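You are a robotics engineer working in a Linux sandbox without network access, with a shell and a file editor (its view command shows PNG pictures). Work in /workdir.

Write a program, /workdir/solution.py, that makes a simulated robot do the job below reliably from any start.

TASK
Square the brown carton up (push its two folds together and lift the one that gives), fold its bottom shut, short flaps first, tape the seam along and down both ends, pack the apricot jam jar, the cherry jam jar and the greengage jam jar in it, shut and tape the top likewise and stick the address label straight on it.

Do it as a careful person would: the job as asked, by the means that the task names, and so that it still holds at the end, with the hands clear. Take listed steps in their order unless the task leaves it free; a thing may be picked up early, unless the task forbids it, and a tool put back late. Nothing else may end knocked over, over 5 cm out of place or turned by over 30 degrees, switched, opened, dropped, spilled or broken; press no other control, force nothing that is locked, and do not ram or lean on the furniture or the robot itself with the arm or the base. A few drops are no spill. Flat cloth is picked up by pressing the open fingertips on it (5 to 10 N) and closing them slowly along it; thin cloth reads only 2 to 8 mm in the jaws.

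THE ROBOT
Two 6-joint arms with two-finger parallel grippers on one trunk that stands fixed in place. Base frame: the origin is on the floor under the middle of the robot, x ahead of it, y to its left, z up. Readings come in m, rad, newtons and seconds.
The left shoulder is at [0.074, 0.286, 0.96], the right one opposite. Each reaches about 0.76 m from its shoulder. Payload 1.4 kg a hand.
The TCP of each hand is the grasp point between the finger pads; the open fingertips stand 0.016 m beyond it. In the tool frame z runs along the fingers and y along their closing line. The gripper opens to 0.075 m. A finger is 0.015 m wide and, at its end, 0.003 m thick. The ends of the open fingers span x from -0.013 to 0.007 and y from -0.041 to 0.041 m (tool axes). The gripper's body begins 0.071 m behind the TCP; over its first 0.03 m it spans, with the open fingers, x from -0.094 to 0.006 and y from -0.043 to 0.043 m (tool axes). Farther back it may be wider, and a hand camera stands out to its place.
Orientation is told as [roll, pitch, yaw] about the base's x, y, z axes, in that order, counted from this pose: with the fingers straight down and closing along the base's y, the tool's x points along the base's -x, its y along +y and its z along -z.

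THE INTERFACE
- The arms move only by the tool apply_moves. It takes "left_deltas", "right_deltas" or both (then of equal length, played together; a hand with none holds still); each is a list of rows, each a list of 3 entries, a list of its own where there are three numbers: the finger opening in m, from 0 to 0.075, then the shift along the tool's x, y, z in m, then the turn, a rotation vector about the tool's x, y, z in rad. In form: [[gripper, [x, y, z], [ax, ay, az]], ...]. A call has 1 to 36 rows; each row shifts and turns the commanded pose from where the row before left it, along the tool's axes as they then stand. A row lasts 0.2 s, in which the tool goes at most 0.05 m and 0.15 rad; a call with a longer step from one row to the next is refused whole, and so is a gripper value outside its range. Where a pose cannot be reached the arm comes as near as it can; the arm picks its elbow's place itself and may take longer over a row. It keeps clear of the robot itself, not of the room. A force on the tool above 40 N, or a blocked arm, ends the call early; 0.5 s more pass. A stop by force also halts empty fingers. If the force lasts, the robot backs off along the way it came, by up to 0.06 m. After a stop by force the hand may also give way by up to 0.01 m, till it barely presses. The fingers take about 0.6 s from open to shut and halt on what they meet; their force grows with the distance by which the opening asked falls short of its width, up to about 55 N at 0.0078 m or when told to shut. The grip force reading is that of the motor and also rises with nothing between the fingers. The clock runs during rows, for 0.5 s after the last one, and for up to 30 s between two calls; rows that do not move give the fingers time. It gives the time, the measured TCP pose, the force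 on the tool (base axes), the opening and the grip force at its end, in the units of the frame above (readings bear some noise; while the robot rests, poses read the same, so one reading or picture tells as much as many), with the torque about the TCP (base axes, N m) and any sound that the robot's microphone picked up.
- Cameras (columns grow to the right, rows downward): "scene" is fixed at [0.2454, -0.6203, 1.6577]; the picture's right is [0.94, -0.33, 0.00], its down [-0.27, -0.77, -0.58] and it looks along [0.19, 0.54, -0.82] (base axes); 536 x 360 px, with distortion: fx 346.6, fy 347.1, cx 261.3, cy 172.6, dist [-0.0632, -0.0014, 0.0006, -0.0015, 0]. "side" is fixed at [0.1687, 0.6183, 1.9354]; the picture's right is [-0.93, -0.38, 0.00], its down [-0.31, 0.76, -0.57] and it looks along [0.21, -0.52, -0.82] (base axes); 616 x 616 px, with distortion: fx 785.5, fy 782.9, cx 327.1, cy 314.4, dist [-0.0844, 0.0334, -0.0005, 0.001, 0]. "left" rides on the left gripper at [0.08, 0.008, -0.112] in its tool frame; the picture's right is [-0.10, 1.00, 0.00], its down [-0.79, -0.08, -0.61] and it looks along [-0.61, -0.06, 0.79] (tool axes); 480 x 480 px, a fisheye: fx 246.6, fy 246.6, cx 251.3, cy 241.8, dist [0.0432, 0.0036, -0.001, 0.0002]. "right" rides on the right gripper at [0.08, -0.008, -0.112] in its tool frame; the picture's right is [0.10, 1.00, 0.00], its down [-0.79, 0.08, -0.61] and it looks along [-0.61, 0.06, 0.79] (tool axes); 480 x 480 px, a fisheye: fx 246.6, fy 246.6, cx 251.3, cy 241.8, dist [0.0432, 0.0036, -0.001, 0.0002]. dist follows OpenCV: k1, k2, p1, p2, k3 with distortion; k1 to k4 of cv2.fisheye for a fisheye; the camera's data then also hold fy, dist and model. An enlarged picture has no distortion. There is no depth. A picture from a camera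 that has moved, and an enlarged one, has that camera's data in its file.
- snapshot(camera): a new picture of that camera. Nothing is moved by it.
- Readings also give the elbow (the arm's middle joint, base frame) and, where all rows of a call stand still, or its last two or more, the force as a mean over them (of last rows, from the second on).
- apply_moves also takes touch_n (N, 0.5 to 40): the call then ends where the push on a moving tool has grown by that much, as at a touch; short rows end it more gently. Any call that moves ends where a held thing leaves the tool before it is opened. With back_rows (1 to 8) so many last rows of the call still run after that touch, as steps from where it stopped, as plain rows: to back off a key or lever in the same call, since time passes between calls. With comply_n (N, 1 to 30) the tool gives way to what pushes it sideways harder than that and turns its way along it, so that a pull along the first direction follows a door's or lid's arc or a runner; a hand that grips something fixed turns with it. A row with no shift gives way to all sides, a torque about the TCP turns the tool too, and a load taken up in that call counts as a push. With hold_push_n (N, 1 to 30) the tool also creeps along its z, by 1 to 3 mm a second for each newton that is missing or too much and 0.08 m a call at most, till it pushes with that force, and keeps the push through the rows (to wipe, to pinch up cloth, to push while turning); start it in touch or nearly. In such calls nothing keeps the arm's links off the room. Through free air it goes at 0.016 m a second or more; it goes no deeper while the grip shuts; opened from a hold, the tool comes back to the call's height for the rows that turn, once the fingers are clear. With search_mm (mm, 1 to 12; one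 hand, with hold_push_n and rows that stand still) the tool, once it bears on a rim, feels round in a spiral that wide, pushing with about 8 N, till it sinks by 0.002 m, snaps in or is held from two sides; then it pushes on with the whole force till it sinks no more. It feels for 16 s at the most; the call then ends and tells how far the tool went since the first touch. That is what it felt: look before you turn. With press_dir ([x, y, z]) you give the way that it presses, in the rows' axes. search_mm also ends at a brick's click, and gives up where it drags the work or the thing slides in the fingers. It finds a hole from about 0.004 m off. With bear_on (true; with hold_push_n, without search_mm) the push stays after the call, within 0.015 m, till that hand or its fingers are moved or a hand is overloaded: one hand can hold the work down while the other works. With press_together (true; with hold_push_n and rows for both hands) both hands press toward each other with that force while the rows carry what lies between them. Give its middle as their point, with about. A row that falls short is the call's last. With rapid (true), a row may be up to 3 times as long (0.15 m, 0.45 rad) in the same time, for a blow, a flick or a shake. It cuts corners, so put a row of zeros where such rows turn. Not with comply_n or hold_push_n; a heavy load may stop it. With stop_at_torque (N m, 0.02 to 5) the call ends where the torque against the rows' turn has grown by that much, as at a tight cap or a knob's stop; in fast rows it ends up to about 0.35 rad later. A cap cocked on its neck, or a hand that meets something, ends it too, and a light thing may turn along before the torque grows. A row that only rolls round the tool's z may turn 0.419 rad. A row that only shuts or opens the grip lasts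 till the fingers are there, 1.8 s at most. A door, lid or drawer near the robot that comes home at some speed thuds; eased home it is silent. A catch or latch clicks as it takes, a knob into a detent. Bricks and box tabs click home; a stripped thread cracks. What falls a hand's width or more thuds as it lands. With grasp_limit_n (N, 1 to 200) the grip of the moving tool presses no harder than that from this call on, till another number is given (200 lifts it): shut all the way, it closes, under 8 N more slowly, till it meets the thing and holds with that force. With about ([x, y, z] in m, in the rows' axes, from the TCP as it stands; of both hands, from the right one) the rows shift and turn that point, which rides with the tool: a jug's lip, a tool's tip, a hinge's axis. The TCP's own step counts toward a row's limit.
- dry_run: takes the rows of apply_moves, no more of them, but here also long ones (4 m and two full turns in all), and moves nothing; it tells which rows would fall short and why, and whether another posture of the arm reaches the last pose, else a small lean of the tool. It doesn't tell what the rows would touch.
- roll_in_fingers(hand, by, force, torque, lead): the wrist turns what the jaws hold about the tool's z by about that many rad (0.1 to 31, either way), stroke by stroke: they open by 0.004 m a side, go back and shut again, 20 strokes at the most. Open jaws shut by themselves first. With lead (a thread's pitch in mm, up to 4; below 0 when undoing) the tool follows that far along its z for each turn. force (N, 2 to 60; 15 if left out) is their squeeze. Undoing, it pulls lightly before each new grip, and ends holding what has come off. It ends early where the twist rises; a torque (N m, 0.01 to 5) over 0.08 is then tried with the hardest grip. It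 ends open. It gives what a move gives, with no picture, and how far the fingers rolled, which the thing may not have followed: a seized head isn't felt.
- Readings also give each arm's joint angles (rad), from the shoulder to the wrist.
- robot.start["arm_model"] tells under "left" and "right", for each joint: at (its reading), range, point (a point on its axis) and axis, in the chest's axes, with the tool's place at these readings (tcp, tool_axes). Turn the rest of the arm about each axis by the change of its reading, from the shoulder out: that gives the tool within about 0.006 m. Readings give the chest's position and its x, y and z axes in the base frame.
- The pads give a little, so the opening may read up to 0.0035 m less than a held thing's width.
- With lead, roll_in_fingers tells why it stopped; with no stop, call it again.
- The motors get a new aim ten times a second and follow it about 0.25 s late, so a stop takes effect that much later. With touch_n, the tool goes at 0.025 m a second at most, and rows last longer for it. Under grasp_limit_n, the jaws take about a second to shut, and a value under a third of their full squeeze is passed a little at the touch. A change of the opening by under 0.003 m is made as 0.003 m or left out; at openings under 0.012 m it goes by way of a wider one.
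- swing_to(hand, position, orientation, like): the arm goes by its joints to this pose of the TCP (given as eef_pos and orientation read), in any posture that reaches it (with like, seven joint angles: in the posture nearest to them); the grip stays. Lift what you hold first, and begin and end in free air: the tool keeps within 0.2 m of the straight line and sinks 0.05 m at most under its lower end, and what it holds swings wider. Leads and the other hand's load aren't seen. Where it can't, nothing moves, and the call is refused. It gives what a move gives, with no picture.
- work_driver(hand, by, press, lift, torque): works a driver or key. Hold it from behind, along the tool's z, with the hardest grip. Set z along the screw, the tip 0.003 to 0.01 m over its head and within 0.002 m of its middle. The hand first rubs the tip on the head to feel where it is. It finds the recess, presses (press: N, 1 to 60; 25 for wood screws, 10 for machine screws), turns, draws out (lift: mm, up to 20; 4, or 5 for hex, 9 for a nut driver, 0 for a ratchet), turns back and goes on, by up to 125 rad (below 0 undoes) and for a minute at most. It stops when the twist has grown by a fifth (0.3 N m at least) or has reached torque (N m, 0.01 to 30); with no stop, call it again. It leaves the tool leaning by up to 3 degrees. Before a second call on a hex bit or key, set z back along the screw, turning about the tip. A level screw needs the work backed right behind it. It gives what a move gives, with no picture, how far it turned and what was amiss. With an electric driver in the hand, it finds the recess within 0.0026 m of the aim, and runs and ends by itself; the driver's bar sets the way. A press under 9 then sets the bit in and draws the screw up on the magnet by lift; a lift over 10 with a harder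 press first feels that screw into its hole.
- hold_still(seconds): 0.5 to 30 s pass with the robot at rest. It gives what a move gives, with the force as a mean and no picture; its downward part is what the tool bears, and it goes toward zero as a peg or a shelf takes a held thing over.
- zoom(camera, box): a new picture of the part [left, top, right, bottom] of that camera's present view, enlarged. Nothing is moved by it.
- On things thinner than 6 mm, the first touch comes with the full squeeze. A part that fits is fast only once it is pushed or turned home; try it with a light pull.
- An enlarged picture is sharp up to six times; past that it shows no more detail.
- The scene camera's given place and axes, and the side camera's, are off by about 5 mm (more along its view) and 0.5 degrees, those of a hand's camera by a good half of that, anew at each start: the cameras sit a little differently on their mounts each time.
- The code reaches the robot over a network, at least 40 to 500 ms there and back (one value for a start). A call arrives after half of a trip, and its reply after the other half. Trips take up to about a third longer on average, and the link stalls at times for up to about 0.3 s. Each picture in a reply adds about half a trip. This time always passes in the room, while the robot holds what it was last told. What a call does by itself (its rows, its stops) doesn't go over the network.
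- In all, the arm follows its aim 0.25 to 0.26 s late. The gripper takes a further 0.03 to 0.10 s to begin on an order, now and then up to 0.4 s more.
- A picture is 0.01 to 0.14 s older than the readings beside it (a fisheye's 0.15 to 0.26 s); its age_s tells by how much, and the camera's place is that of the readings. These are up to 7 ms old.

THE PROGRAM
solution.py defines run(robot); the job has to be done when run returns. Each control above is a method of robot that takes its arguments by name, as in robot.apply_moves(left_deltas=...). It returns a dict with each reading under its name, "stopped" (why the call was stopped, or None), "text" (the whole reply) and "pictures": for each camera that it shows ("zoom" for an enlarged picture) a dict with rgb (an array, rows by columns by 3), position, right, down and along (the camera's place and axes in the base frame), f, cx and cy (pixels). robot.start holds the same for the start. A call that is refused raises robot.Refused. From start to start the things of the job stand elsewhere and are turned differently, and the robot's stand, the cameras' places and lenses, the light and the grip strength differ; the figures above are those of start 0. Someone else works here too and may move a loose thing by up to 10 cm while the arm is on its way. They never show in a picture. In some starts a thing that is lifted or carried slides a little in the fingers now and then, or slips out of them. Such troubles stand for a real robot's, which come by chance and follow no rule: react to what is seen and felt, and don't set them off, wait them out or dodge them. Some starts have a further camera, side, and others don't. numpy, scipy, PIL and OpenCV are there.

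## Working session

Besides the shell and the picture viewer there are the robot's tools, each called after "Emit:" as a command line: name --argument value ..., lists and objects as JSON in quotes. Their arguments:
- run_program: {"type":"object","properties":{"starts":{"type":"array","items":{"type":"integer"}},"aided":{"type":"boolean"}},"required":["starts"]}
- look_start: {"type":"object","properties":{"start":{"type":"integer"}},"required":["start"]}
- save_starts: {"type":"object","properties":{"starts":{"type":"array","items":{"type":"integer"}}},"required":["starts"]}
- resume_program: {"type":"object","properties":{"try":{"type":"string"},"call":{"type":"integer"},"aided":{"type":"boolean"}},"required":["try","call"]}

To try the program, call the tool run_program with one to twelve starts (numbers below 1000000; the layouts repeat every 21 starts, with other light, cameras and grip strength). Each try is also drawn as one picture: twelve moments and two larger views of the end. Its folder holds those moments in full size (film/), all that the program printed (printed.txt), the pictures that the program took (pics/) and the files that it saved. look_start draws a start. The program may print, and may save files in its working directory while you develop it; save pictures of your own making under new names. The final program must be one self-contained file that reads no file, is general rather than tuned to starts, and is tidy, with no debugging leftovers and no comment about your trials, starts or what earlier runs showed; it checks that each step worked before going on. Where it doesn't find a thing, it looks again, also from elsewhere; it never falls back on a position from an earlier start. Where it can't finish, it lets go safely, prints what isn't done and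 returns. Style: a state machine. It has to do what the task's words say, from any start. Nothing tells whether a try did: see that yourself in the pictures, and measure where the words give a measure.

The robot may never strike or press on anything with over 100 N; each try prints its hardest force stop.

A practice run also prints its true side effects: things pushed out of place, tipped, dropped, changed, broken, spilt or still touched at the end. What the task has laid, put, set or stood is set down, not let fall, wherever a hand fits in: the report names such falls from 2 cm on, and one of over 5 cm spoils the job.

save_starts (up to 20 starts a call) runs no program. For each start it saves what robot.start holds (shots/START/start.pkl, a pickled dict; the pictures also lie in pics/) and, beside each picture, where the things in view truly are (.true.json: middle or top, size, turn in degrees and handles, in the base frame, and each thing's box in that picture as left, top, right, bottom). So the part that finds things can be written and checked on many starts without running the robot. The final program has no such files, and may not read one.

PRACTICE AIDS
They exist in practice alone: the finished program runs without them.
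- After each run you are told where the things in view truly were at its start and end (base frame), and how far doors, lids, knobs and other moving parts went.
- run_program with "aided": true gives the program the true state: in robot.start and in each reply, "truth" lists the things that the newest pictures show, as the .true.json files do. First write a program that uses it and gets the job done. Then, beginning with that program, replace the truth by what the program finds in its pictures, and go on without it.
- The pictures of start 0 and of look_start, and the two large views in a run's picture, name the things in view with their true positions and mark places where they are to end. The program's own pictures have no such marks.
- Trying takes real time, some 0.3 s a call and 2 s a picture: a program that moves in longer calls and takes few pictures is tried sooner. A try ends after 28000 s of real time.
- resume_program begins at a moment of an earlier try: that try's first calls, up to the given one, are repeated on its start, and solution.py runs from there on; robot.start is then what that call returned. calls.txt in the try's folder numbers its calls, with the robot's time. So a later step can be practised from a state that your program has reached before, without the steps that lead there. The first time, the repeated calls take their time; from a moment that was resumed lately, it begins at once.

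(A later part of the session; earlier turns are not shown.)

```bash
cd /workdir/dev; cat job1.py job2.py
```

```text
JARS, JAR_TOP, JAR_LOAD = ('apricot jam jar', 'cherry jam jar', 'greengage jam jar'), .812, (1.5, TIP)
SKEW, HELD_AT = .1, .235
ROLLER, GUN_LOAD = vec(.1965, .0333, -.004), (4., vec(.09, -.02, 0))


class Job(Body):
    def __init__(self, robot):
        super().__init__(robot)
        self.attempts = {}
        self.end, self.seam, self.packed = 'bottom', SEAM_ON_FLAPS, 0

    def attempt(self, what, most):
        """Counts the attempts at a step, from 0, and gives up after the last."""
        count = self.attempts[what] = self.attempts.get(what, -1) + 1
        if count >= most:
            raise Trouble('could not ' + what)
        return count

    def park(self, *hands):
        aims = {hand: Aim(vec(.24, .46 if hand == 'left' else -.46, 1.02), DOWN, by_joints=True) for hand in hands}
        self.move(speed=.3, **aims)

    def picture(self, camera):
        picture = self.call('snapshot', camera=camera)['pictures'][camera]
        return unblocked(picture, [(arm.p, arm.R, arm.width) for arm in self.arms.values()])

    def survey(self):
        self.find_scene()
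        return 'pry'

    def pry(self):
        """Slides a finger under the upper bottom flap of the flat carton, against the other hand, and pinches it."""
        attempt = self.attempt('open the flat carton', 6)
        flat = self.find_flat()
        opening, tip = .06, vec(-.003, .033, .016)
        push = unit(-flat.n - flat.e * .48)

        def hook(s, d, z, tilt, force=NONE):
            return Aim(flat.at(s, d, z), flat.Q @ rz(SKEW) @ ry(-tilt) @ rz(math.pi / 2) @ DOWN, opening, force, tip)

        def pin(z, force=NONE):
            return Aim(flat.at(.125, -.105, z), rz(-.6) @ ry(-.8) @ rz(1.25) @ DOWN, 0, force, TIP)

        low = first_in_reach(np.arange(.95, .6, -.05), lambda tilt: [('right', hook(.275, .146, -.005, tilt))])
        self.move(left=[pin(.13).but(by_joints=True), pin(.04)],
                  right=[hook(.265, .13, .15, low).but(by_joints=True), hook(.265, .1, .03, low)], speed=.25)
        self.settle('left', 'right')
        self.move(left=pin(.008, -Z * 2), right=hook(.265, .1, .006, low, -Z * 2), speed=.05)
        self.show('down')
        level = self.right.at(tip)[2] - .005 + (0, -.003, .003, 0, -.006, .006)[attempt] - TABLE
        self.move(left=pin(.008, -Z * 6), right=[hook(.27, .11, level + .022, low), hook(.275, .146, level + .016, low),
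                                                     hook(.275, .144, level, low)], speed=.07)
        self.settle('right', within=.0015)
        self.show('hover')
        for s, d, z, tilt, force in (.26, .11, -.002, low, 0), (.26, .11, .012, low + .05, 1.2), (.258, .102, .07, 1.02, 2), \
                                    (.248, .079, .06, 1.02, 3.2):
            stopped = self.move(right=hook(s, d, level + z, tilt, push * force + Z * (z > .01) * .5),
                                left=pin(.008, -Z * 6 - push * force / 2), speed=.05)
            self.show('in', 'right'); self.depth()
            if stopped:
                break
        else:
            self.move(right=self.right.aim.but(point=TIP, grip=0, shift=self.right.R[:, 1] * .03), rest=3)
            self.depth(); self.angles(); self.show('shut')
            if .001 < self.right.width < .0055:
                return 'square'
        self.move(left=pin(.06), right=[hook(.26, .09, .025, low), hook(.26, .14, .025, low), hook(.26, .14, .12, low)], speed=.08)
        self.park(*HANDS)
        return 'pry'

    def hanging(self, place, yaw, tilt):
        """The right hand with the carton hanging from it, and the carton's axes: along, up its flaps, across."""
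        Q = rz(yaw) @ ry(math.pi / 2 - tilt)
        aim = Aim(place, Q @ rz(SKEW) @ ry(-math.pi / 2) @ rz(math.pi / 2) @ DOWN, 0, point=TIP)
        return aim, Q @ -Y, Q @ -X, Q @ Z

    def square(self):
        """Lifts the carton by its flap and pushes the free fold toward the held one, well past square."""
        place = vec(.42, self.spot.centre[1] + .04, 1.02)

        def door(angle, force, gap=.007, yaw=.35):
            hold, e, d, w = self.hanging(place, yaw, tilt)
            a = rad(angle)
            along, out = -math.cos(a) * e - math.sin(a) * w, math.cos(a) * w - math.sin(a) * e
            touch = place - e * (HELD_AT - .15) - d * .06 + w * .008 + along * .12 + out * gap
            lean = np.interp(angle, [0, 70], [.3, 1.1])
            return dict(left=Aim(touch, frame(-d - lean * out, x=along), 0, -out * force, TIP),
                        right=hold.but(point=hold.R.T @ (touch - hold.tcp), force=out * force * .9))

        tilt = .45
        for tilt in np.arange(.45, .8, .05):
            if all(margin(hand, aim.tcp, aim.R) > .08 for angle in (0, 60, 130) for hand, aim in door(angle, 0).items()):
                break
        held = self.right.aim.but(force=NONE, p=self.right.at(TIP))
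        start = door(0, 0, .045)
        self.move(left=self.left.aim.but(vec(-.02, .05, .12), force=NONE), right=held.but(vec(-.01, .02, .05)), speed=.12)
        aside = start['left'].but(Z * .05, R=ry(-.25) @ start['left'].R)
        self.move(left=aside.but(Y * .1, by_joints=True), speed=.25)
        self.move(right=[self.hanging(place + vec(-.01, 0, -.07), .3, .9)[0], self.hanging(place, .35, tilt)[0]], speed=.15)
        self.move(left=[aside, start['left']], right=start['right'], speed=.15)
        self.angles('hang')
        for angles in [(2, 1), (20, 3.5), (40, 3.5), (60, 3), (80, 2.5), (100, 2), (116, 2), (134, 2)],:
            way = [door(*step) for step in angles]
            self.move(speed=.1, rest=12, **{hand: [aims[hand] for aims in way] for hand in HANDS})
            self.angles('door')
        way = [door(100, 0), door(70, 0, .03)]
        self.move(speed=.12, **{hand: [aims[hand] for aims in way] for hand in HANDS})
        return 'stand'

    def stand(self):
        """Sets the carton down on its top flaps, on one edge first, and eases it over onto the other."""
        box = self.spot
        yaw = box.yaw + math.pi / 2

        def grip_at(tilt):
            return box.centre + box.e * (HELD_AT - .255) + box.w * (.074 - .206 * math.sin(tilt) + .148 * math.cos(tilt) - .148) \
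                + Z * (.206 * math.cos(tilt) + .148 * math.sin(tilt))

        tilt = first_in_reach(np.arange(.2, .52, .03), lambda t: [('right', self.hanging(grip_at(t) + Z * .01, yaw, t)[0])], .04)
        down = self.hanging(grip_at(tilt), yaw, tilt)[0]
        self.move(left=self.left.aim.but(vec(0, .12, .05), force=NONE), speed=.2)
        self.park('left')
        self.move(right=[self.hanging(down.p + Z * .035, yaw, tilt + .1)[0], down.but(Z * .003)], speed=.13)
        self.show('down', 'right'); self.angles(f'tilt {tilt:.2f}')
        opening = .035
        finger = pad(opening, np.sign(down.R[:, 1] @ box.w))
        way = [Aim(grip_at(tilt * k) + Z * .012 * (1 - k) + box.w * .008 * (1 - k), self.hanging(NONE, yaw, tilt + .35 * (1 - k))[0].R,
                   opening, point=finger) for k in (.7, .35, 0)]
        self.move(right=down.but(Z * .003, grip=.012), rest=1)
        self.move(right=way, speed=.1)
        self.angles('eased')
        self.move(right=[way[-1].but(Z * .055 + box.w * .005, R=rotv(box.e * .12) @ way[-1].R), way[-1].but(Z * .095 - box.w * .06, R=rotv(box.e * .12) @ way[-1].R)], speed=.12)
        self.park('right')
        self.look('stands', box.at(0, 0, -.05))
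        return 'fold_short'

    def fold_short(self):
        """Each hand pushes one short flap in; the right one's open fingers end up holding both."""
        self.attempt('fold the short flaps of the ' + self.end, 3)
        box = self.box = self.find_box()
        offset = np.clip(box.skew * .15, 0, .03)

        def near(angle, force, gap=.004):
            hinge, up, out = box.flap(-1, 0, angle)
            R = frame(rotv(-box.w * np.interp(angle, [0, 45, 90], [.2, .35, 1.1])) @ -Z, x=-box.w)
            opening, t = (.036, -.003 - offset) if angle < 80 else (.014, -.035)
            return Aim(hinge + box.way(box.skew * t, t, 0) + up * .052 + out * gap, R, opening, -out * force, pad(opening, 1))

        def far(angle, force, gap=.004):
            hinge, up, out = box.flap(1, 0, angle)
            aim = Aim(hinge - box.w * .003 + up * .065 + out * gap, frame(-Z, x=-box.w), .075, -out * force, pad(.075, -1) + X * .005)
            return leaning('right', aim, box.e, .3)

        left, right = near(0, 0, .014), far(0, 0, .014)
        self.move(left=[leaning('left', left.but(box.way(-.01, 0, .06)), -box.w).but(by_joints=True), left],
                  right=[leaning('right', right.but(box.way(0, -.01, .05)), box.e).but(by_joints=True), right], speed=.25)
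        self.settle(*HANDS)
        self.move(left=[near(0, .5), near(6, 2)], right=[far(0, .5), far(6, 2)], speed=.08)
        force = 3.
        for a, b in (15, 13), (30, 26), (48, 40):
            for _ in range(3):
                self.move(left=near(a, force), right=far(b, force), speed=.08)
                self.show(f'{a} {force:.1f}'); self.angles()
                lag = (self.right.miss() - self.left.miss()) @ box.e / 2
                force = np.clip(force + lag * 100, 2, 7)
                if lag < .009:
                    break
        self.move(left=[near(72, 3.5), near(92, 3.5), near(98, 3.5), near(98, 3.5)],
                  right=[far(50, 3), far(60, 3), far(78, 3), far(98, 3)], speed=.08)
        self.show('in'); self.angles()
        away = self.left.aim.but(force=NONE)
        self.move(left=[away.but(box.way(-.015, 0, .015)), away.but(box.way(-.08, 0, .06))], right=self.right.aim.but(force=-Z * 6), speed=.1)
        self.show('held'); self.angles()
        return 'fold_long'

    def fold_long(self):
        """The left hand pinches each long flap by its corner and turns it in, so that it takes a set."""
        box = self.box

        def pinch(side, angle, grip=0, back=0., weight=0.):
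            hinge, up, out = box.flap(0, side, angle)
            R = frame(box.e * math.sin(lean) - up * math.cos(lean), x=-up)
            return Aim(hinge - box.e * .075 + up * .042 + out * .002 - R[:, 2] * back, R, grip, -Z * weight, TIP)

        def press(t, h, force):
            return leaning('right', Aim(box.at(.01, t, h), frame(-Z, x=-box.w), .075, -Z * force, TIP + X * .008), box.e, .3)

        for side in 1, -1:
            for lean in np.arange(1.3, .9, -.05):
                if all(margin('left', aim.tcp, aim.R) > .06 for aim in (pinch(side, 0, back=.05), pinch(side, 72), pinch(side, 42, back=.05))):
                    break
            print('lean', lean)
            self.move(left=pinch(side, 0, .03, .05), speed=.15)
            self.settle('left')
            self.move(left=pinch(side, 0, .03), speed=.08)
            self.move(left=pinch(side, 0), rest=3)
            self.show('shut', 'left'); self.angles()
            if not MOCK and self.left.width < .001: return None
            self.move(left=[pinch(side, angle, weight=4) for angle in (5, 20, 36)], speed=.08)
            self.show('36', 'left'); self.angles()
            if side == 1:
                self.move(right=[press(-.012, .02, 0), press(-.02, .06, 0)], speed=.12)
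            self.move(left=[pinch(side, angle, weight=4) for angle in (54, 72)], speed=.08, rest=0 if side == 1 else 15)
            self.show('72', 'left'); self.angles()
            if side == 1:
                self.move(right=[press(.012, .05, 0), press(.022, .018, 2), press(.022, .018, 7)], left=pinch(side, 72, weight=1), speed=.08)
                self.move(left=pinch(side, 72, .012), rest=1)
                self.move(left=pinch(side, 72, .012, .05), speed=.1)
                self.move(left=pinch(side, 30, .03, .07).but(Z * .02), right=press(.02, 0, 9), speed=.1)
                self.show('flat', 'right'); self.look('flat', box.at(0, 0, 0), .4)
        self.move(left=[pinch(-1, 56, weight=2), pinch(-1, 42)], speed=.1)
        self.move(left=pinch(-1, 42, .016), rest=1)
        self.move(left=pinch(-1, 42, .016, .05), right=[press(.02, .02, 3), press(.025, .045, 0), press(.01, .1, 0)], speed=.1)
        self.move(left=self.left.aim.but(box.way(0, .03, .06)))
        self.park(*HANDS)
        return 'fetch_gun'

    def fetch_gun(self):
        """Picks the tape gun up by its handle."""
        self.attempt('pick up the tape gun for the ' + self.end, 3)
        self.box = self.find_box()

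        def handle(place, yaw):
            aim = Aim(vec(place[0], place[1], TABLE + .025), frame(-Z, x=rz(yaw) @ X), .06)
            return leaning('right', aim, aim.R[:, 0], .2)

        grip = handle(*locate_gun(self.picture('scene'), vec(.66, -.26), (.6, .4), .002)[1:])
        self.move(right=[leaning('right', grip.but(vec(-.07, 0, .13)), -Y).but(by_joints=True),
                         leaning('right', grip.but(grip.R[:, 2] * -.07), -Y)], speed=.25)
        self.settle('right')
        if not MOCK:
            score, place, yaw = locate_gun(self.picture('right'), grip.p, (.36, .24), .001)
            print('gun', score, place, deg(yaw), 'coarse', grip.p)
            grip = handle(place, yaw)
        self.gun_grip = grip
        self.move(right=grip.but(grip.R[:, 2] * -.04), speed=.1)
        self.move(right=grip, speed=.07)
        self.move(right=grip.but(grip=0), rest=5)
        self.show('shut', 'right')
        self.right.load = GUN_LOAD
        self.move(right=leaning('right', grip.but(vec(-.05, 0, .1), grip=0), -Y), speed=.1)
        self.look('gun', grip.p, .45); print(self.T.get('red tape gun'))
        return 'tape'

    def roller(self, s, h, lean, force=NONE):
        """The right hand with the gun's roller over the seam's line and its handle leaning that many degrees ahead."""
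        R = rz(self.box.yaw + math.pi / 2) @ rx(-rad(lean)) @ np.column_stack([-Z, Y, X])
        return Aim(self.box.at(s, 0, h), R, 0, force, ROLLER)

    def tape(self):
        """The left hand holds the long flaps shut while the gun goes up the far end, along the seam and down the near end."""
        box = self.box

        def hold(opening, h, force):
            R = frame(rotv(-box.w * .4) @ -Z, x=-box.e)
            return Aim(box.at(-.085, 0, h), R, opening, force, TIP + X * .008)

        gun = self.roller
        self.move(left=[hold(.075, .1, NONE).but(by_joints=True), hold(.075, .062, NONE)],
                  right=[gun(.16, 0, -10).but(-box.w * .04, by_joints=True), gun(.14, -.07, -10)], speed=.2)
        self.settle(*HANDS)
        self.look('ready', box.at(0, 0, 0), .5); self.mark('ready')
        for opening, h, force in (.075, .045, 0), (.06, .035, 3), (.045, .02, 8), (.04, 0, 15), (.04, 0, 20):
            self.move(left=hold(opening, h, -Z * force), speed=.06)
            self.show('hold', 'left'); self.angles()
        for s, h, lean, push, down in (.121, -.075, -10, 1, 0), (.117, -.045, -10, 6, 0), (.117, -.007, -10, 6, 0), (.117, .007, -5, 3, 0), \
                                      (.085, .012, 0, 2, 4), (.035, .012, -5, 1.2, 6):
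            self.move(right=gun(s, h, lean, -box.e * push - Z * down), left=hold(.04, 0, box.e * push - Z * 20), speed=.05)
            self.show('gun', 'right'); self.angles()
        self.look('top', box.at(0, 0, 0), .5)
        return 'tape2'

    def tape2(self):
        box, gun = self.box, self.roller

        def steady(t, h, force=NONE):
            R = frame(rotv(-box.e * .6) @ -Z, x=-box.e)
            return leaning('left', Aim(box.at(-.015, t, h), R, .05, force, pad(.05, -1)), -box.w, .4)

        lifted = self.left.aim.but(box.way(-.02, 0, .03), force=NONE)
        self.move(left=[self.left.aim.but(force=-Z * 3), lifted, lifted.but(box.way(0, .07, .01), R=rotv(-box.e * .5) @ lifted.R), steady(.07, .035), steady(.055, .015)], speed=.15)
        self.move(left=[steady(.055, 0, -Z * 3), steady(.055, 0, -Z * 12)], speed=.06)
        self.show('steady'); self.look('steady', box.at(0, 0, 0), .5)
        trim = np.zeros(3)

        def roll(s, h, lean, push, down):
            aim = gun(s, h, lean, -box.e * push - Z * down)
            self.move(right=aim.but(trim), left=steady(.055, 0, box.e * push * .6 - Z * 12), speed=.05)
            miss = self.right.at(ROLLER) - aim.p
            trim[:] = np.clip(trim - .6 * sum(way * (miss @ way) for way in (box.w, box.e if h > 0 else Z)), -.02, .02)
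            print('gun', s, h, lean, 'miss', np.round(box.Q.T @ miss * 1e3), 'trim', np.round(box.Q.T @ trim * 1e3), 'lean err %.1f' % deg(logr(self.right.R @ aim.R.T) @ -box.w), box.Q.T @ self.right.force)
            return self.right.at(ROLLER)[2]

        for step in (-.01, .012, 10, 1.2, 6), (-.05, .012, 35, 1.2, 6), (-.075, .012, 54, 1.2, 5), (-.097, .012, 54, 1.2, 4):
            level = roll(*step)
        for s in np.arange(-.108, -.15, -.007):
            if roll(s, .004, 54, 1.2, 3) < level - .012:
                break
        trim[:] = box.w * (trim @ box.w)
        for step in (-.119, -.012, 54, -3, 1.2), (-.117, -.03, 54, -4.5, 1.2), (-.117, -.058, 54, -4.5, 1.2), (-.117, -.058, 38, -3, 0), \
                    (-.117, -.058, 24, -2, 0):
            roll(*step)
        self.look('cut', box.at(-.1, 0, 0), .5, 'scene')
        self.move(right=[gun(-.135, -.05, 24), gun(-.14, .04, 15), gun(-.1, .06, 0).but(-box.w * .05)],
                  left=[steady(.055, 0, -Z * 8), steady(.06, .02), steady(.09, .05).but(box.e * -.03)], speed=.12)
        self.park('left')
        return 'return_gun'

    def return_gun(self):
        """Lays the gun down where it was."""
        grip = self.gun_grip.but(grip=0)
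        over = leaning('right', grip.but(vec(-.06, 0, .14)), -Y)
        self.move(right=self.roller(.16, .06, 0).but(-self.box.w * .08, by_joints=True), speed=.2)
        self.move(right=[over.but(by_joints=True), leaning('right', grip.but(Z * .03), -Y)], speed=.2)
        self.move(right=grip.but(Z * .004), speed=.05)
        self.right.load = None
        self.move(right=grip, speed=.05)
        self.show('laid', 'right')
        self.move(right=grip.but(grip=.05), rest=2)
        self.move(right=[grip.but(grip.R[:, 2] * -.05, grip=.05), over.but(grip=.05)], speed=.12)
        self.park('right')
        return 'tip_over' if self.end == 'bottom' else 'label'
```

```bash
cd /workdir/dev; cat job3.py dbg.py see0.py dog.py top.py mock.py off.py
```

```text
    def tip_over(self):
        """Takes the carton's near corners between both hands' pads and stands it on its far end."""
        self.attempt('tip the carton on its end', 3)
        box, goal = self.find_box(), self.spot

        def clasp(at, s, z, lean, force, gap=0.):
            aims = {}
            for hand, side in ('left', 1), ('right', -1):
                R = frame(rotv(-at.e * side * .92) @ -Z, x=-at.e)
                aim = Aim(at.centre + at.way(s, side * (WIDE + gap), z), R, .075, -at.w * side * force, pad(.075, -np.sign(R[2, 1])))
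                aims[hand] = leaning(hand, aim, -at.w, lean)
            return aims

        def play(*steps, **how):
            return self.move(**{hand: [aims[hand] for aims in steps] for hand in HANDS}, **how)

        over = clasp(box, -.08, .22, .5, 0, .035)
        self.move(**{hand: aim.but(by_joints=True) for hand, aim in over.items()}, speed=.25)
        play(clasp(box, -.075, .14, .5, 0, .018))
        self.settle(*HANDS)
        self.show('ready')
        play(clasp(box, -.075, .14, .5, 1), clasp(box, -.075, .14, .5, 7), speed=.05)
        self.show('squeezed'); self.look('squeezed', box.at(0, 0, -.08), .55)
        for s, z, lean in (-.05, .19, .4), (-.02, .225, .25), (0, .245, .1), (.035, .215, .05), (.075, .175, 0):
            play(clasp(goal if z > .19 or s > 0 else box, s, z, lean, 7), speed=.07)
            self.show(f'z {z}'); self.look('lift', box.at(0, 0, -.03), .6)
        play(clasp(goal, .075, .175, 0, 0), clasp(goal, .075, .18, 0, 0, .02), clasp(goal, .04, .26, .3, 0, .04), speed=.08)
        self.park(*HANDS)
        self.look('over', box.at(0, 0, -.06), .55)
        return 'turn_over'

    def turn_over(self):
        """Takes the carton, which stands on its end, by a long flap and sets it down on its bottom."""
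        self.attempt('set the carton on its bottom', 3)
        box, goal = self.find_tipped(), self.spot

        def pinch(at, s, z, lean, grip=0, force=NONE):
            R = frame(rotv(-at.w * lean) @ -Z, x=-at.e)
            return Aim(at.centre + at.way(s, -WIDE + .002, z), R, grip, force, TIP)

        def hold(s, z):
            return leaning('left', pinch(goal, s, z, 0), -goal.w, .1)

        self.move(left=[pinch(box, -.125, .23, .9, .04).but(by_joints=True), pinch(box, -.1, .14, 1.3, .04)], speed=.25)
        self.settle('left')
        self.move(left=pinch(box, -.055, .125, 1.45, .04), speed=.08)
        self.move(left=pinch(box, -.055, .125, 1.45), rest=3)
        self.show('shut', 'left'); self.angles()
        self.move(left=[pinch(box, -.055, .17, 1.3), pinch(goal, -.04, .205, .8), hold(-.03, .205), hold(-.025, .17)], speed=.1)
        self.show('edge', 'left'); self.look('edge', box.at(0, 0, -.03), .6)
        self.move(left=hold(-.025, .17), rest=2, options=dict(grasp_limit_n=4))
        for s, z in (0, .157), (.02, .136):
            self.move(left=hold(s, z).but(force=-Z * 2), speed=.06)
            self.show(f'z {z}', 'left'); self.look('arc', box.at(0, 0, -.03), .6)
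        down = self.left.aim.but(force=NONE)
        self.move(left=down.but(grip=.025), rest=1, options=dict(grasp_limit_n=200))
        self.move(left=leaning('left', down.but(goal.way(-.03, 0, .07), grip=.025), -goal.w), speed=.1)
        self.park('left')
        self.look('over', box.at(0, 0, -.06), .55)
        self.end, self.seam = 'top', SEAM_ON_BOTTOM
        return 'pack'

    def pack(self):
        """Sets the next jar into the carton; the hand's wide side goes toward the carton's middle."""
        name = JARS[self.packed]
        self.attempt('pack the ' + name, 4)
        s, camera_side, tilt = ((.067, 1, .5), (.003, 1, .02), (-.064, -1, .3))[self.packed]
        box = self.box = self.find_box()

        def holding(place, yaw):
            return Aim(place, rz(yaw) @ rx(math.pi) @ ry(tilt), .075, point=TIP)

        def grip_at(place):
            grips = [holding(vec(place[0], place[1], JAR_TOP - .018), turn)
                     for turn in np.arange(1.6, 3.2, .1)]
            return first_in_reach(grips, lambda aim: [('right', aim), ('right', aim.but(Z * .05))], .15)

        def inside(s, z):
            aim = holding(box.centre + box.e * s + Z * z, box.yaw + (camera_side < 0) * math.pi).but(grip=0)
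            aim = leaning('right', aim, box.e)
            return aim.but(box.w * (aim.R[:, 2] @ box.w) * np.clip(.174 - z, 0, .1) * .7)

        grip = grip_at(self.find_jar(name))
        self.move(right=[leaning('right', grip.but(Z * .13), -Y).but(by_joints=True), grip.but(Z * .05)], speed=.25)
        self.settle('right')
        self.picture('right')
        self.move(right=grip, speed=.07)
        self.move(right=grip.but(grip=0), rest=4)
        self.show('shut', 'right')
        self.right.load = JAR_LOAD
        self.move(right=[grip.but(Z * .04, grip=0), leaning('right', grip.but(Z * .18, grip=0), -Y)], speed=.15)
        self.move(right=inside(s * .5, .245).but(by_joints=True), speed=.2)
        self.settle('right')
        self.show('over', 'right'); self.picture('right'); self.look('over', box.at(0, 0, .05), .5); print(self.TT[name]["centre"], self.TT[name]["tilt"])
        self.move(right=[inside(s * .5, .19), inside(s * .7, .14), inside(s, .1), inside(s, .075)], speed=.08)
        self.show('in', 'right'); self.angles()
        self.move(right=inside(s, .052), speed=.04)
        self.right.load = None
        self.move(right=inside(s, .05), speed=.04)
        self.show('down', 'right'); self.look('down', box.at(0, 0, .05), .5); print(self.TT[name]["centre"], self.TT[name]["tilt"])
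        self.move(right=inside(s, .052).but(grip=.064), rest=2)
        self.move(right=[aim.but(grip=.064) for aim in (inside(s, .085), inside(s * .7, .14), inside(s * .5, .21))], speed=.1)
        self.picture('right')
        self.park('right')
        self.look('packed', box.at(0, 0, .05), .5); print(self.TT[name]["centre"], self.TT[name]["tilt"])
        self.packed += 1
        return 'pack' if self.packed < len(JARS) else 'fold_short'

import pickle, json, base64
from PIL import Image
np.set_printoptions(precision=4, suppress=True, linewidth=170)
STATE = None; MOCK = False; BODY = None; FROM = None; UNTIL = None; PICS = True; STRICT = True; TOP = False
class Dev(Job):
    n = 0; T = {}; state = 'survey'; mock_width = .003
    def call(self, name, **args):
        r = Job.call(self, name, **args); self.n += 1; self.last = r
        if r.get('clock') is not None: self.clock = r['clock']
        if r.get('truth'): self.T = {t['name'].replace('brown carton ', ''): t for t in r['truth']}; self.TT = {**self.TT, **self.T}
        odd = [l for l in r['text'].split('\n') if not l.startswith(('stop', 'clock', 'left_', 'right_', 'chest', 'left joints', 'right joints', 'picture', 'zoom'))]
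        if name == 'apply_moves' and (odd or r['stopped']): print(f'[{self.n}]', r['stopped'], [o[:200] for o in odd])
        return r
    def move(self, *a, **k):
        why = Job.move(self, *a, **k)
        if why == 'out of reach' and STRICT: raise Trouble('OUT OF REACH')
        return why
    def mark(self, tag=''):
        d = {k: v for k, v in self.__dict__.items() if k not in ('robot', 'last')}
        pickle.dump(d, open(f'state_{self.n}.pkl', 'wb')); print(f'== mark {tag} call {self.n} t={self.clock}')
    def show(self, tag, *hs):
        for h in hs or HANDS:
            a = self.arms[h]
            print(f'{tag} {h[0]} p', np.round(a.at(a.aim.point), 3), 'err', np.round((a.at(a.aim.point) - a.aim.p) * 1e3), 'deg', np.round(np.degrees(logr(a.R @ a.aim.R.T)), 1), 'F', a.force, 'w', a.width, 'm %.2f' % margin(h, a.aim.tcp, a.aim.R))
    def snap(self, cam, name, box=None):
        r = self.call('zoom', camera=cam, box=box) if box else self.call('snapshot', camera=cam)
        p = r['pictures']['zoom' if box else cam]; name = f'p{self.n:03d}_{name}'
        Image.fromarray(p['rgb']).save(name + '.png'); pickle.dump((p, r.get('truth'), {h: (a.p, a.R, a.width) for h, a in self.arms.items()}), open(name + '.pkl', 'wb'))
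        return p
    def look(self, name, P, size=.55, cam=None):
        cam = cam or ('side' if 'side' in self.cams else 'scene')
        c = self.cams[cam]; P = np.array(P, float)
        u, v = project(c, P); h = size / 2 * c['f'] / norm(P - c['position']); H, W = c['shape']
        self.snap(cam, name, [int(max(0, u - h * W / H)), int(max(0, v - h)), int(min(W, u + h * W / H)), int(min(H, v + h))])
        self.angles(name)
    def angles(self, tag=''):
        c = self.T.get('brown carton', {}); i = self.T.get('inside', {})
        print('  ', tag, ' '.join(f"{''.join(w[0] for w in k.split())}={t['now']:.0f}" for k, t in sorted(self.T.items()) if 'now' in t), i.get('top'), i.get('yaw'), 'tilt', c.get('tilt'))
    def depth(self):
        if MOCK: return
        t = self.T.get('back bottom flap'); u = self.T.get('back wall'); v = self.T.get('back top flap')
        if not t or not (u or v): return
        c = vec(*t['centre']); d = unit(c - vec(*(u or v)['centre'])); e = vec(*t['axis']); e = e * np.sign(e @ self.right.R[:, 0])
        p = self.right.at(self.right.aim.point) - c
        print('   in flap: s %.3f depth %.3f off %.3f' % (.255 + p @ e, .0375 - p @ d, p @ np.cross(d, e)), 'tool', np.round(self.right.R[:, 2] @ np.column_stack([e, d, np.cross(d, e)]), 2))
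    def world(self):
        T = self.T0; out = []
        for k in ('label feeder', 'jam board', 'apricot jam jar', 'cherry jam jar', 'greengage jam jar'):
            if k in T and k not in getattr(self, 'gone', ()): out.append((k, vec(*T[k]['centre']), rz(rad(T[k]['yaw'])), vec(*T[k]['size']) / 2))
        out.append(('~table', vec(.9, 0, .7), np.eye(3), vec(.62, 1, .04)))
        if self.state not in ('survey', 'pry', 'square', 'stand', 'turn_over', 'tip_over'):
            b = self.spot; H = getattr(self, 'box', b).seam
            out.append(('~carton', b.centre + Z * H / 2, b.Q, vec(.105, .075, H / 2)))
            if self.state in ('fold_short', 'pack'):
                for t in (-1, 1): out.append((f'~long{t}', b.centre + Z * (H + .037) + b.w * t * .073, b.Q, vec(.102, .002, .038)))
            if self.state == 'pack':
                out.pop(-3)
                for t in (-1, 1): out.append((f'short{t}', b.centre + Z * (H + .07) / 2 + b.e * t * .103, b.Q, vec(.002, .075, (H + .07) / 2)))
                for t in (-1, 1): out.append((f'long{t}', b.centre + Z * (H + .075) / 2 + b.w * t * .073, b.Q, vec(.105, .002, (H + .075) / 2)))
        return out
    def find_scene(self):
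        T = self.T0; jars = [vec(*t['centre']) for k, t in T.items() if k.endswith('jar')]
        feeder = vec(*T['address label']['centre']) + X * .026; board = vec(*T['jam board']['centre'])
        edge = min(feeder[0] - .075, board[0] - .11)
        self.spot = Box((max(.45, edge + .09), np.clip(board[1] + .275, -.01, .03)), WORK_YAW, SEAM_ON_FLAPS); print('spot', self.spot.centre)
    def picture(self, camera):
        if MOCK: return unblocked(self.robot.start['pictures'][camera], [])
        p = Job.picture(self, camera)
        Image.fromarray(p['rgb']).save(f'q{self.n:03d}_{self.state}_{camera}.jpg', quality=90)
        pickle.dump((p, self.last.get('truth'), {h: (a.p, a.R, a.width) for h, a in self.arms.items()}, self.TT), open(f'q{self.n:03d}_{self.state}_{camera}.pkl', 'wb'))
        return p
    def find_flat(self):
        i = self.TT['inside']; yaw = rad(i['yaw'] + 90); Q = rz(yaw)
        return Flat(vec(*i['top']) + Q @ vec(.042, .105, 0), yaw)
    def find_box(self):
        seam = self.seam
        if MOCK: return Box(self.spot.centre, self.spot.yaw, seam)
        self.look('box', self.spot.at(0, 0, -.05))
        self.snap('scene', 'boxs'); T = {**self.T}; self.snap('side' if 'side' in self.cams else 'scene', 'boxs'); T.update(self.T)
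        f = T.get('brown carton'); th = rad(T.get('left wall', T.get('right wall', {})).get('now', 90))
        yaw0 = rad((f or T.get('back wall') or T['inside'])['yaw']); yaw = (yaw0 - WORK_YAW + math.pi / 2) % math.pi + WORK_YAW - math.pi / 2
        if 'inside' in T: c = vec(*T['inside']['top']) + rz(yaw0) @ X * .075 * math.cos(th)
        elif 'left wall' in T and 'right wall' in T: c = (vec(*T['left wall']['centre']) + T['right wall']['centre']) / 2
        else: c = (vec(*f['centre']) + T['back wall']['centre']) / 2
        print('box', c, deg(yaw), deg(th))
        return Box(c, yaw, seam, math.cos(th))
    def both(self):
        self.snap('scene', 'boxs'); T = {**self.T}; self.snap('side' if 'side' in self.cams else 'scene', 'boxs'); T.update(self.T); return T
    def find_tipped(self):
        if MOCK: return Box(self.spot.at(.02, 0), self.spot.yaw, .21)
        self.both(); T = self.TT; i = vec(*T['inside']['top']); n = i - T['brown carton']['centre']
        n = unit(vec(n[0], n[1], 0)); a = math.atan2(n[1], n[0]); side = np.sign(n @ self.spot.w); yaw = a - side * math.atan2(.076, .042)
        print('tipped', i, deg(yaw)); return Box(i - rz(yaw) @ X * .078, yaw, .21)
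    packed = 0
    def find_jar(self, name):
        self.gone = JARS[:self.packed + 1]
        return vec(*self.TT[name]['centre'])
def run(robot):
    global BODY
    b = BODY = Dev(robot); b.last = robot.start; b.clock = 0
    if STATE:
        import io
        class U(pickle.Unpickler):
            def find_class(s, m, n): return globals()[n] if n in globals() and not m.startswith('numpy') else super().find_class(m, n)
        b.__dict__.update(U(io.BytesIO(base64.b64decode(STATE))).load())
    else:
        b.cams = {k: {**{a: v for a, v in p.items() if a != 'rgb'}, 'shape': p['rgb'].shape[:2]} for k, p in robot.start['pictures'].items()}
        b.T = b.T0 = b.TT = {t['name'].replace('brown carton ', ''): t for t in robot.start.get('truth', [])}
    b.state = FROM or b.state
    if FROM and not STATE:
        b.find_scene(); b.park(*HANDS)
        if FROM in ('pack', 'label') or TOP: b.gone = JARS * (FROM != 'pack'); b.end, b.seam = 'top', SEAM_ON_BOTTOM
    for _ in range(60):
        if b.state in (None, UNTIL) or not hasattr(b, b.state): break
        try:
            b.state = getattr(b, b.state)()
        except Trouble as e:
            print('TROUBLE', e); break
        b.mark(b.state)


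def unblocked(picture, hands):
    """Marks the picture's pixels that neither the lens's rim nor these hands cover; a hand is a pose and an opening."""
    clear = np.ones(picture['rgb'].shape[:2], np.uint8)
    if picture.get('model') == 'fisheye':
        rows, columns = np.indices(clear.shape)
        clear[np.hypot(columns - picture['cx'], rows - picture['cy']) > picture['f'] * 1.1] = 0
    for p, R, opening in hands:
        g = opening / 2
        parts = [[(x, y, z) for x in (-.094, .008) for y in (-.05, .05) for z in (-.068, -.1)],
                 [(x, y, z) for x in (-.08, -.008) for y in (-.035, .035) for z in (-.1, -.2)]]
        for side in -1, 1:
            slices = [[(x, side * y, z) for x in (low, .007) for y in (g - .001, g + thick)]
                      for z, low, thick in ((.017, -.013, .004), (-.045, -.047, .022), (-.07, -.094, .042))]
            parts += [slices[0] + slices[1], slices[1] + slices[2]]
        for part in parts:
            corners = p + np.array(part) @ R.T
            share = np.linspace(0, 1, 5)[:, None, None, None]
            points = (corners[:, None] * share + corners * (1 - share)).reshape(-1, 3)
            points = points[(points - picture['position']) @ picture['along'] > .005]
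            if len(points) > 2:
                outline = cv2.convexHull(np.clip(project(picture, points), -9999, 9999).astype(np.int32))
                cv2.fillConvexPoly(clear, outline, 0)
    return {**picture, 'clear': cv2.erode(clear, np.ones((9, 9), np.uint8))}


class View:
    """A picture laid out on a plane: columns run along `right`, rows along `down`, `step` metres apart."""
    def __init__(self, picture, centre, size, step, right=-Y, down=-X):
        self.centre, self.step, self.right, self.down = centre, step, right, down
        self.shape = round(size[1] / step), round(size[0] / step)
        rows, columns = np.indices(self.shape)
        pixels = project(picture, self.place(columns, rows)).astype(np.float32)
        self.rgb = cv2.remap(picture['rgb'], pixels, None, cv2.INTER_LINEAR, borderMode=cv2.BORDER_REPLICATE).astype(np.float32)
        self.seen = cv2.remap(picture['clear'], pixels, None, cv2.INTER_NEAREST) > 0

    def place(self, column, row):
        across, along = np.asarray(column) - (self.shape[1] - 1) / 2, np.asarray(row) - (self.shape[0] - 1) / 2
        return self.centre + self.step * (across[..., None] * self.right + along[..., None] * self.down)


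def best_fit(layers, yaws, reach):
    """Slides and turns a pattern over level views of one size. A layer is a view, its evidence and the weights
    as a function of the thing's own x and y. Gives the best score, place and yaw."""
    view = layers[0][0]
    offsets = np.arange(-round(reach / view.step), round(reach / view.step) + 1) * view.step
    grid = offsets[None, :, None] * view.right + offsets[:, None, None] * view.down
    best = None
    for yaw in yaws:
        x, y = grid @ rz(yaw)[:, 0], grid @ rz(yaw)[:, 1]
        score = sum(cv2.filter2D(((evidence - .5) * layer.seen).astype(np.float32), -1, weights(x, y).astype(np.float32),
                                 borderType=cv2.BORDER_CONSTANT) for layer, evidence, weights in layers)
        row, column = np.unravel_index(score.argmax(), score.shape)
        if best is None or score[row, column] > best[0]:
            best = float(score[row, column]), view.place(column, row), yaw
    return best


def contrast(distance, band):
    """Weights that take the mean inside an outline less the mean in a band round it, given the distance from it."""
    inside, around = np.clip(.5 - distance / .002, 0, 1), np.clip(.5 - np.abs(distance - band / 2) / .002 + band / .004, 0, 1)
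    return inside / inside.sum() - around / around.sum()


def rectangle(x, y, half_x, half_y):
    return np.maximum(np.abs(x) - half_x, np.abs(y) - half_y)


def redness(rgb):
    r, g, b = np.moveaxis(rgb, -1, 0)
    return np.clip(((r - g) - 1.5 * np.abs(g - b)) / (r + 30) * 8, 0, 1)


def locate_gun(picture, centre, size, step):
    """The tape gun on its side, by its red hub and handle: score, the place to grip, the way toward its head."""
    hub, handle = (View(picture, vec(centre[0], centre[1], TABLE + z), size, step) for z in (.054, .029))
    return best_fit([(hub, redness(hub.rgb), lambda x, y: contrast(np.hypot(x - .0905, y - .0257) - .037, .012) / 2),
                     (handle, redness(handle.rgb), lambda x, y: contrast(rectangle(x + .038, y, .062, .016), .016) / 2)],
                    np.radians(np.arange(-116, -63, 2)), .145)


_run = run
def run(robot):
    import os, signal, threading, traceback
    def bark(*a):
        print('WATCHDOG', flush=True); traceback.print_stack(); raise SystemExit(1)
    try:
        signal.signal(signal.SIGALRM, bark); signal.alarm(DOGTIME)
    except Exception as e:
        print('no alarm', e)
    t = threading.Timer(DOGTIME + 30, lambda: os._exit(3)); t.daemon = True; t.start()
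    t0 = time.time()
    import sys, types
    if __name__ not in sys.modules or not hasattr(sys.modules[__name__], "Arm"):
        m = sys.modules.get(Arm.__module__) or sys.modules.setdefault(Arm.__module__, types.ModuleType(Arm.__module__))
        m.__dict__.update({k: v for k, v in globals().items() if isinstance(v, type) and v.__module__ == Arm.__module__})
    try:
        _run(robot)
    finally:
        t.cancel(); print('wall %.0f s' % (time.time() - t0))
TOP = True
"""Runs /workdir/solution.py on an ideal arm with a frozen world: catches python errors, unreachable poses, near collisions."""
import sys, os, pickle, json, glob, numpy as np, types, io, contextlib
starts = [int(a) for a in sys.argv[1:]] or [0]
os.makedirs('/tmp/mock', exist_ok=True); os.chdir('/tmp/mock')
m = types.ModuleType('solution'); sys.modules['solution'] = m
exec(compile(open('/workdir/solution.py').read(), 'solution.py', 'exec'), m.__dict__)
exec(open('/workdir/dev/col.py').read(), m.__dict__)
worst = {}; near = {}; seen = {}; COL = int(os.environ.get('COL', 1)); LIM = float(os.environ.get('LIM', .008))
m.MOCK = True
if not os.environ.get('V'): m.print = lambda *a, **k: print(*a) if 'TROUBLE' in str(a[0]) else None
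oc = m.Arm.command
def cmd(self, aim):
    mg = m.margin(self.hand, aim.tcp, aim.R)
    if mg < worst.get(self.hand, (9,))[0]: worst[self.hand] = (mg, np.round(m.ik(self.hand, aim.tcp, aim.R)[0], 2), np.round(aim.tcp, 3))
    r = oc(self, aim)
    b = m.BODY
    if COL and b is not None:
        S = {h: m.hand_spheres(h, a.aim.tcp, a.aim.R, a.aim.grip, a.load is not None and a.load[0] > 3) for h, a in b.arms.items()}
        (n1, P1, r1), (n2, P2, r2) = S['left'], S['right']
        D = np.linalg.norm(P1[:, None] - P2[None], axis=2) - r1[:, None] - r2[None]; i, j = np.unravel_index(D.argmin(), D.shape)
        note(('arms',), D[i, j] - .007, f'L{n1[i]}-R{n2[j]}(+7)')
        self.lead = r
        if all(hasattr(a, 'lead') for a in b.arms.values()): note(('GUARD',), m.arm_gap(b.left.lead, b.right.lead), '')
        note((self.hand, 'TRUNK'), m.trunk_gap(*r) - .012, '')
        if np.linalg.norm(r[0] - aim.tcp) > .088: note((self.hand, 'LEAD'), .088 - np.linalg.norm(r[0] - aim.tcp), '')
        n, P, rr = S[self.hand]
        keep = np.array([k != 'finger' for k in n])
        for name, c, Q, half in b.world():
            d = m.box_dist(P, c, Q, half) - rr
            if name.startswith('~'): d = np.where(keep, d, 1)
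            note((self.hand, name), d.min(), n[d.argmin()])
    return r
def note(k, d, what):
    if d < near.get(k, (9,))[0]: near[k] = (d, what)
m.Arm.command = cmd
om = m.Body.move
def move(self, *a, **k):
    worst.clear(); near.clear(); r = om(self, *a, **k); f = sys._getframe(1)
    while f.f_code.co_name in ('go', 'move'): f = f.f_back
    for h, w in worst.items():
        key = (f.f_lineno, h)
        if w[0] < .05 and w[0] < seen.get(key, 9) - .03: seen[key] = w[0]; print(f'!!! MARGIN {f.f_code.co_name}:{key[0]} {h} {w[0]:.2f}', w[1], w[2])
    for h, w in near.items():
        key = (f.f_lineno, h)
        if w[0] < LIM and w[0] < seen.get(key, 9) - .004 and w[0] < seen.get((f.f_code.co_name, h), 9) - .002: seen[f.f_code.co_name, h] = seen[key] = w[0]; print(f'!!! NEAR {f.f_code.co_name}:{key[0]} {h} {w[1]} {w[0]*1e3:.0f}mm')
    return r
m.Body.move = move
oi = m.Arm.read
def read(self, r):
    oi(self, r)
    if hasattr(self, 'aim'):
        self.p, self.R, self.q, self.width = self.aim.tcp, self.aim.R, self.q_aim, self.aim.grip or getattr(m.BODY, 'mock_width', 0)
m.Arm.read = read
m.Dev.show = m.Dev.angles = m.Dev.look = m.Dev.snap = m.Dev.mark = lambda *a, **k: None
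class R:
    class Refused(Exception): pass
    def rep(s, **k): return {**S, 'text': 'clock every row is in reach', 'clock': round(R.t, 1), **k}
    def apply_moves(s, **k):
        for h in m.HANDS:
            for g, d, w in k.get(h + '_deltas', []): assert np.linalg.norm(d) <= .05 and np.linalg.norm(w) <= .15 and 0 <= g <= .075
        R.t += .7 + .2 * max(len(k.get(h + '_deltas', [])) for h in m.HANDS); return s.rep()
    def hold_still(s, seconds): R.t += seconds; return s.rep()
    def zoom(s, camera, box): return s.rep(pictures={'zoom': S['pictures'][camera]})
    def __getattr__(s, n): return lambda **k: s.rep()
for start in starts:
    S = pickle.load(open(f'/workdir/shots/{start}/start.pkl', 'rb')); T = {}
    for f in glob.glob(f'/workdir/shots/{start}/pics/*.true.json'):
        for t in json.load(open(f))['things']: T[t['name']] = t
    S['truth'] = list(T.values()); R.start = S; R.t = 0; seen.clear(); m.BODY = None
    print('--- start', start); m.run(R()); print('sim time %.0f' % R.t)
import pickle,json,glob,sys
for _f in ['kin.py','motion.py','shapes.py','main.py']+sorted(glob.glob('/workdir/dev/see*.py')): exec(open(_f if _f[0]=='/' else '/workdir/dev/'+_f).read())
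np.set_printoptions(precision=3, suppress=True, linewidth=170)
def truth(start):
    T={}
    for f in glob.glob(f'/workdir/shots/{start}/pics/*.true.json'):
        for t in json.load(open(f))['things']: T[t['name'].replace('brown carton ','')]=t
    return T
def shot(i): return pickle.load(open(f'/workdir/shots/{i}/start.pkl','rb'))
def sheet(ims, cols, names=None, out='/tmp/m.png'):
    ims=[np.clip(np.dstack([i]*3) if i.ndim==2 else i,0,255).astype(np.uint8) for i in ims]
    H=max(i.shape[0] for i in ims); W=max(i.shape[1] for i in ims); rows=-(-len(ims)//cols)
    M=np.zeros((rows*(H+2),cols*(W+2),3),np.uint8)
    for k,i in enumerate(ims):
        y,x=k//cols*(H+2),k%cols*(W+2); M[y:y+i.shape[0],x:x+i.shape[1]]=i
        cv2.putText(M,str(names[k] if names else k),(x+2,y+12),0,.4,(0,255,0),1)
    cv2.imwrite(out,M[...,::-1])
```

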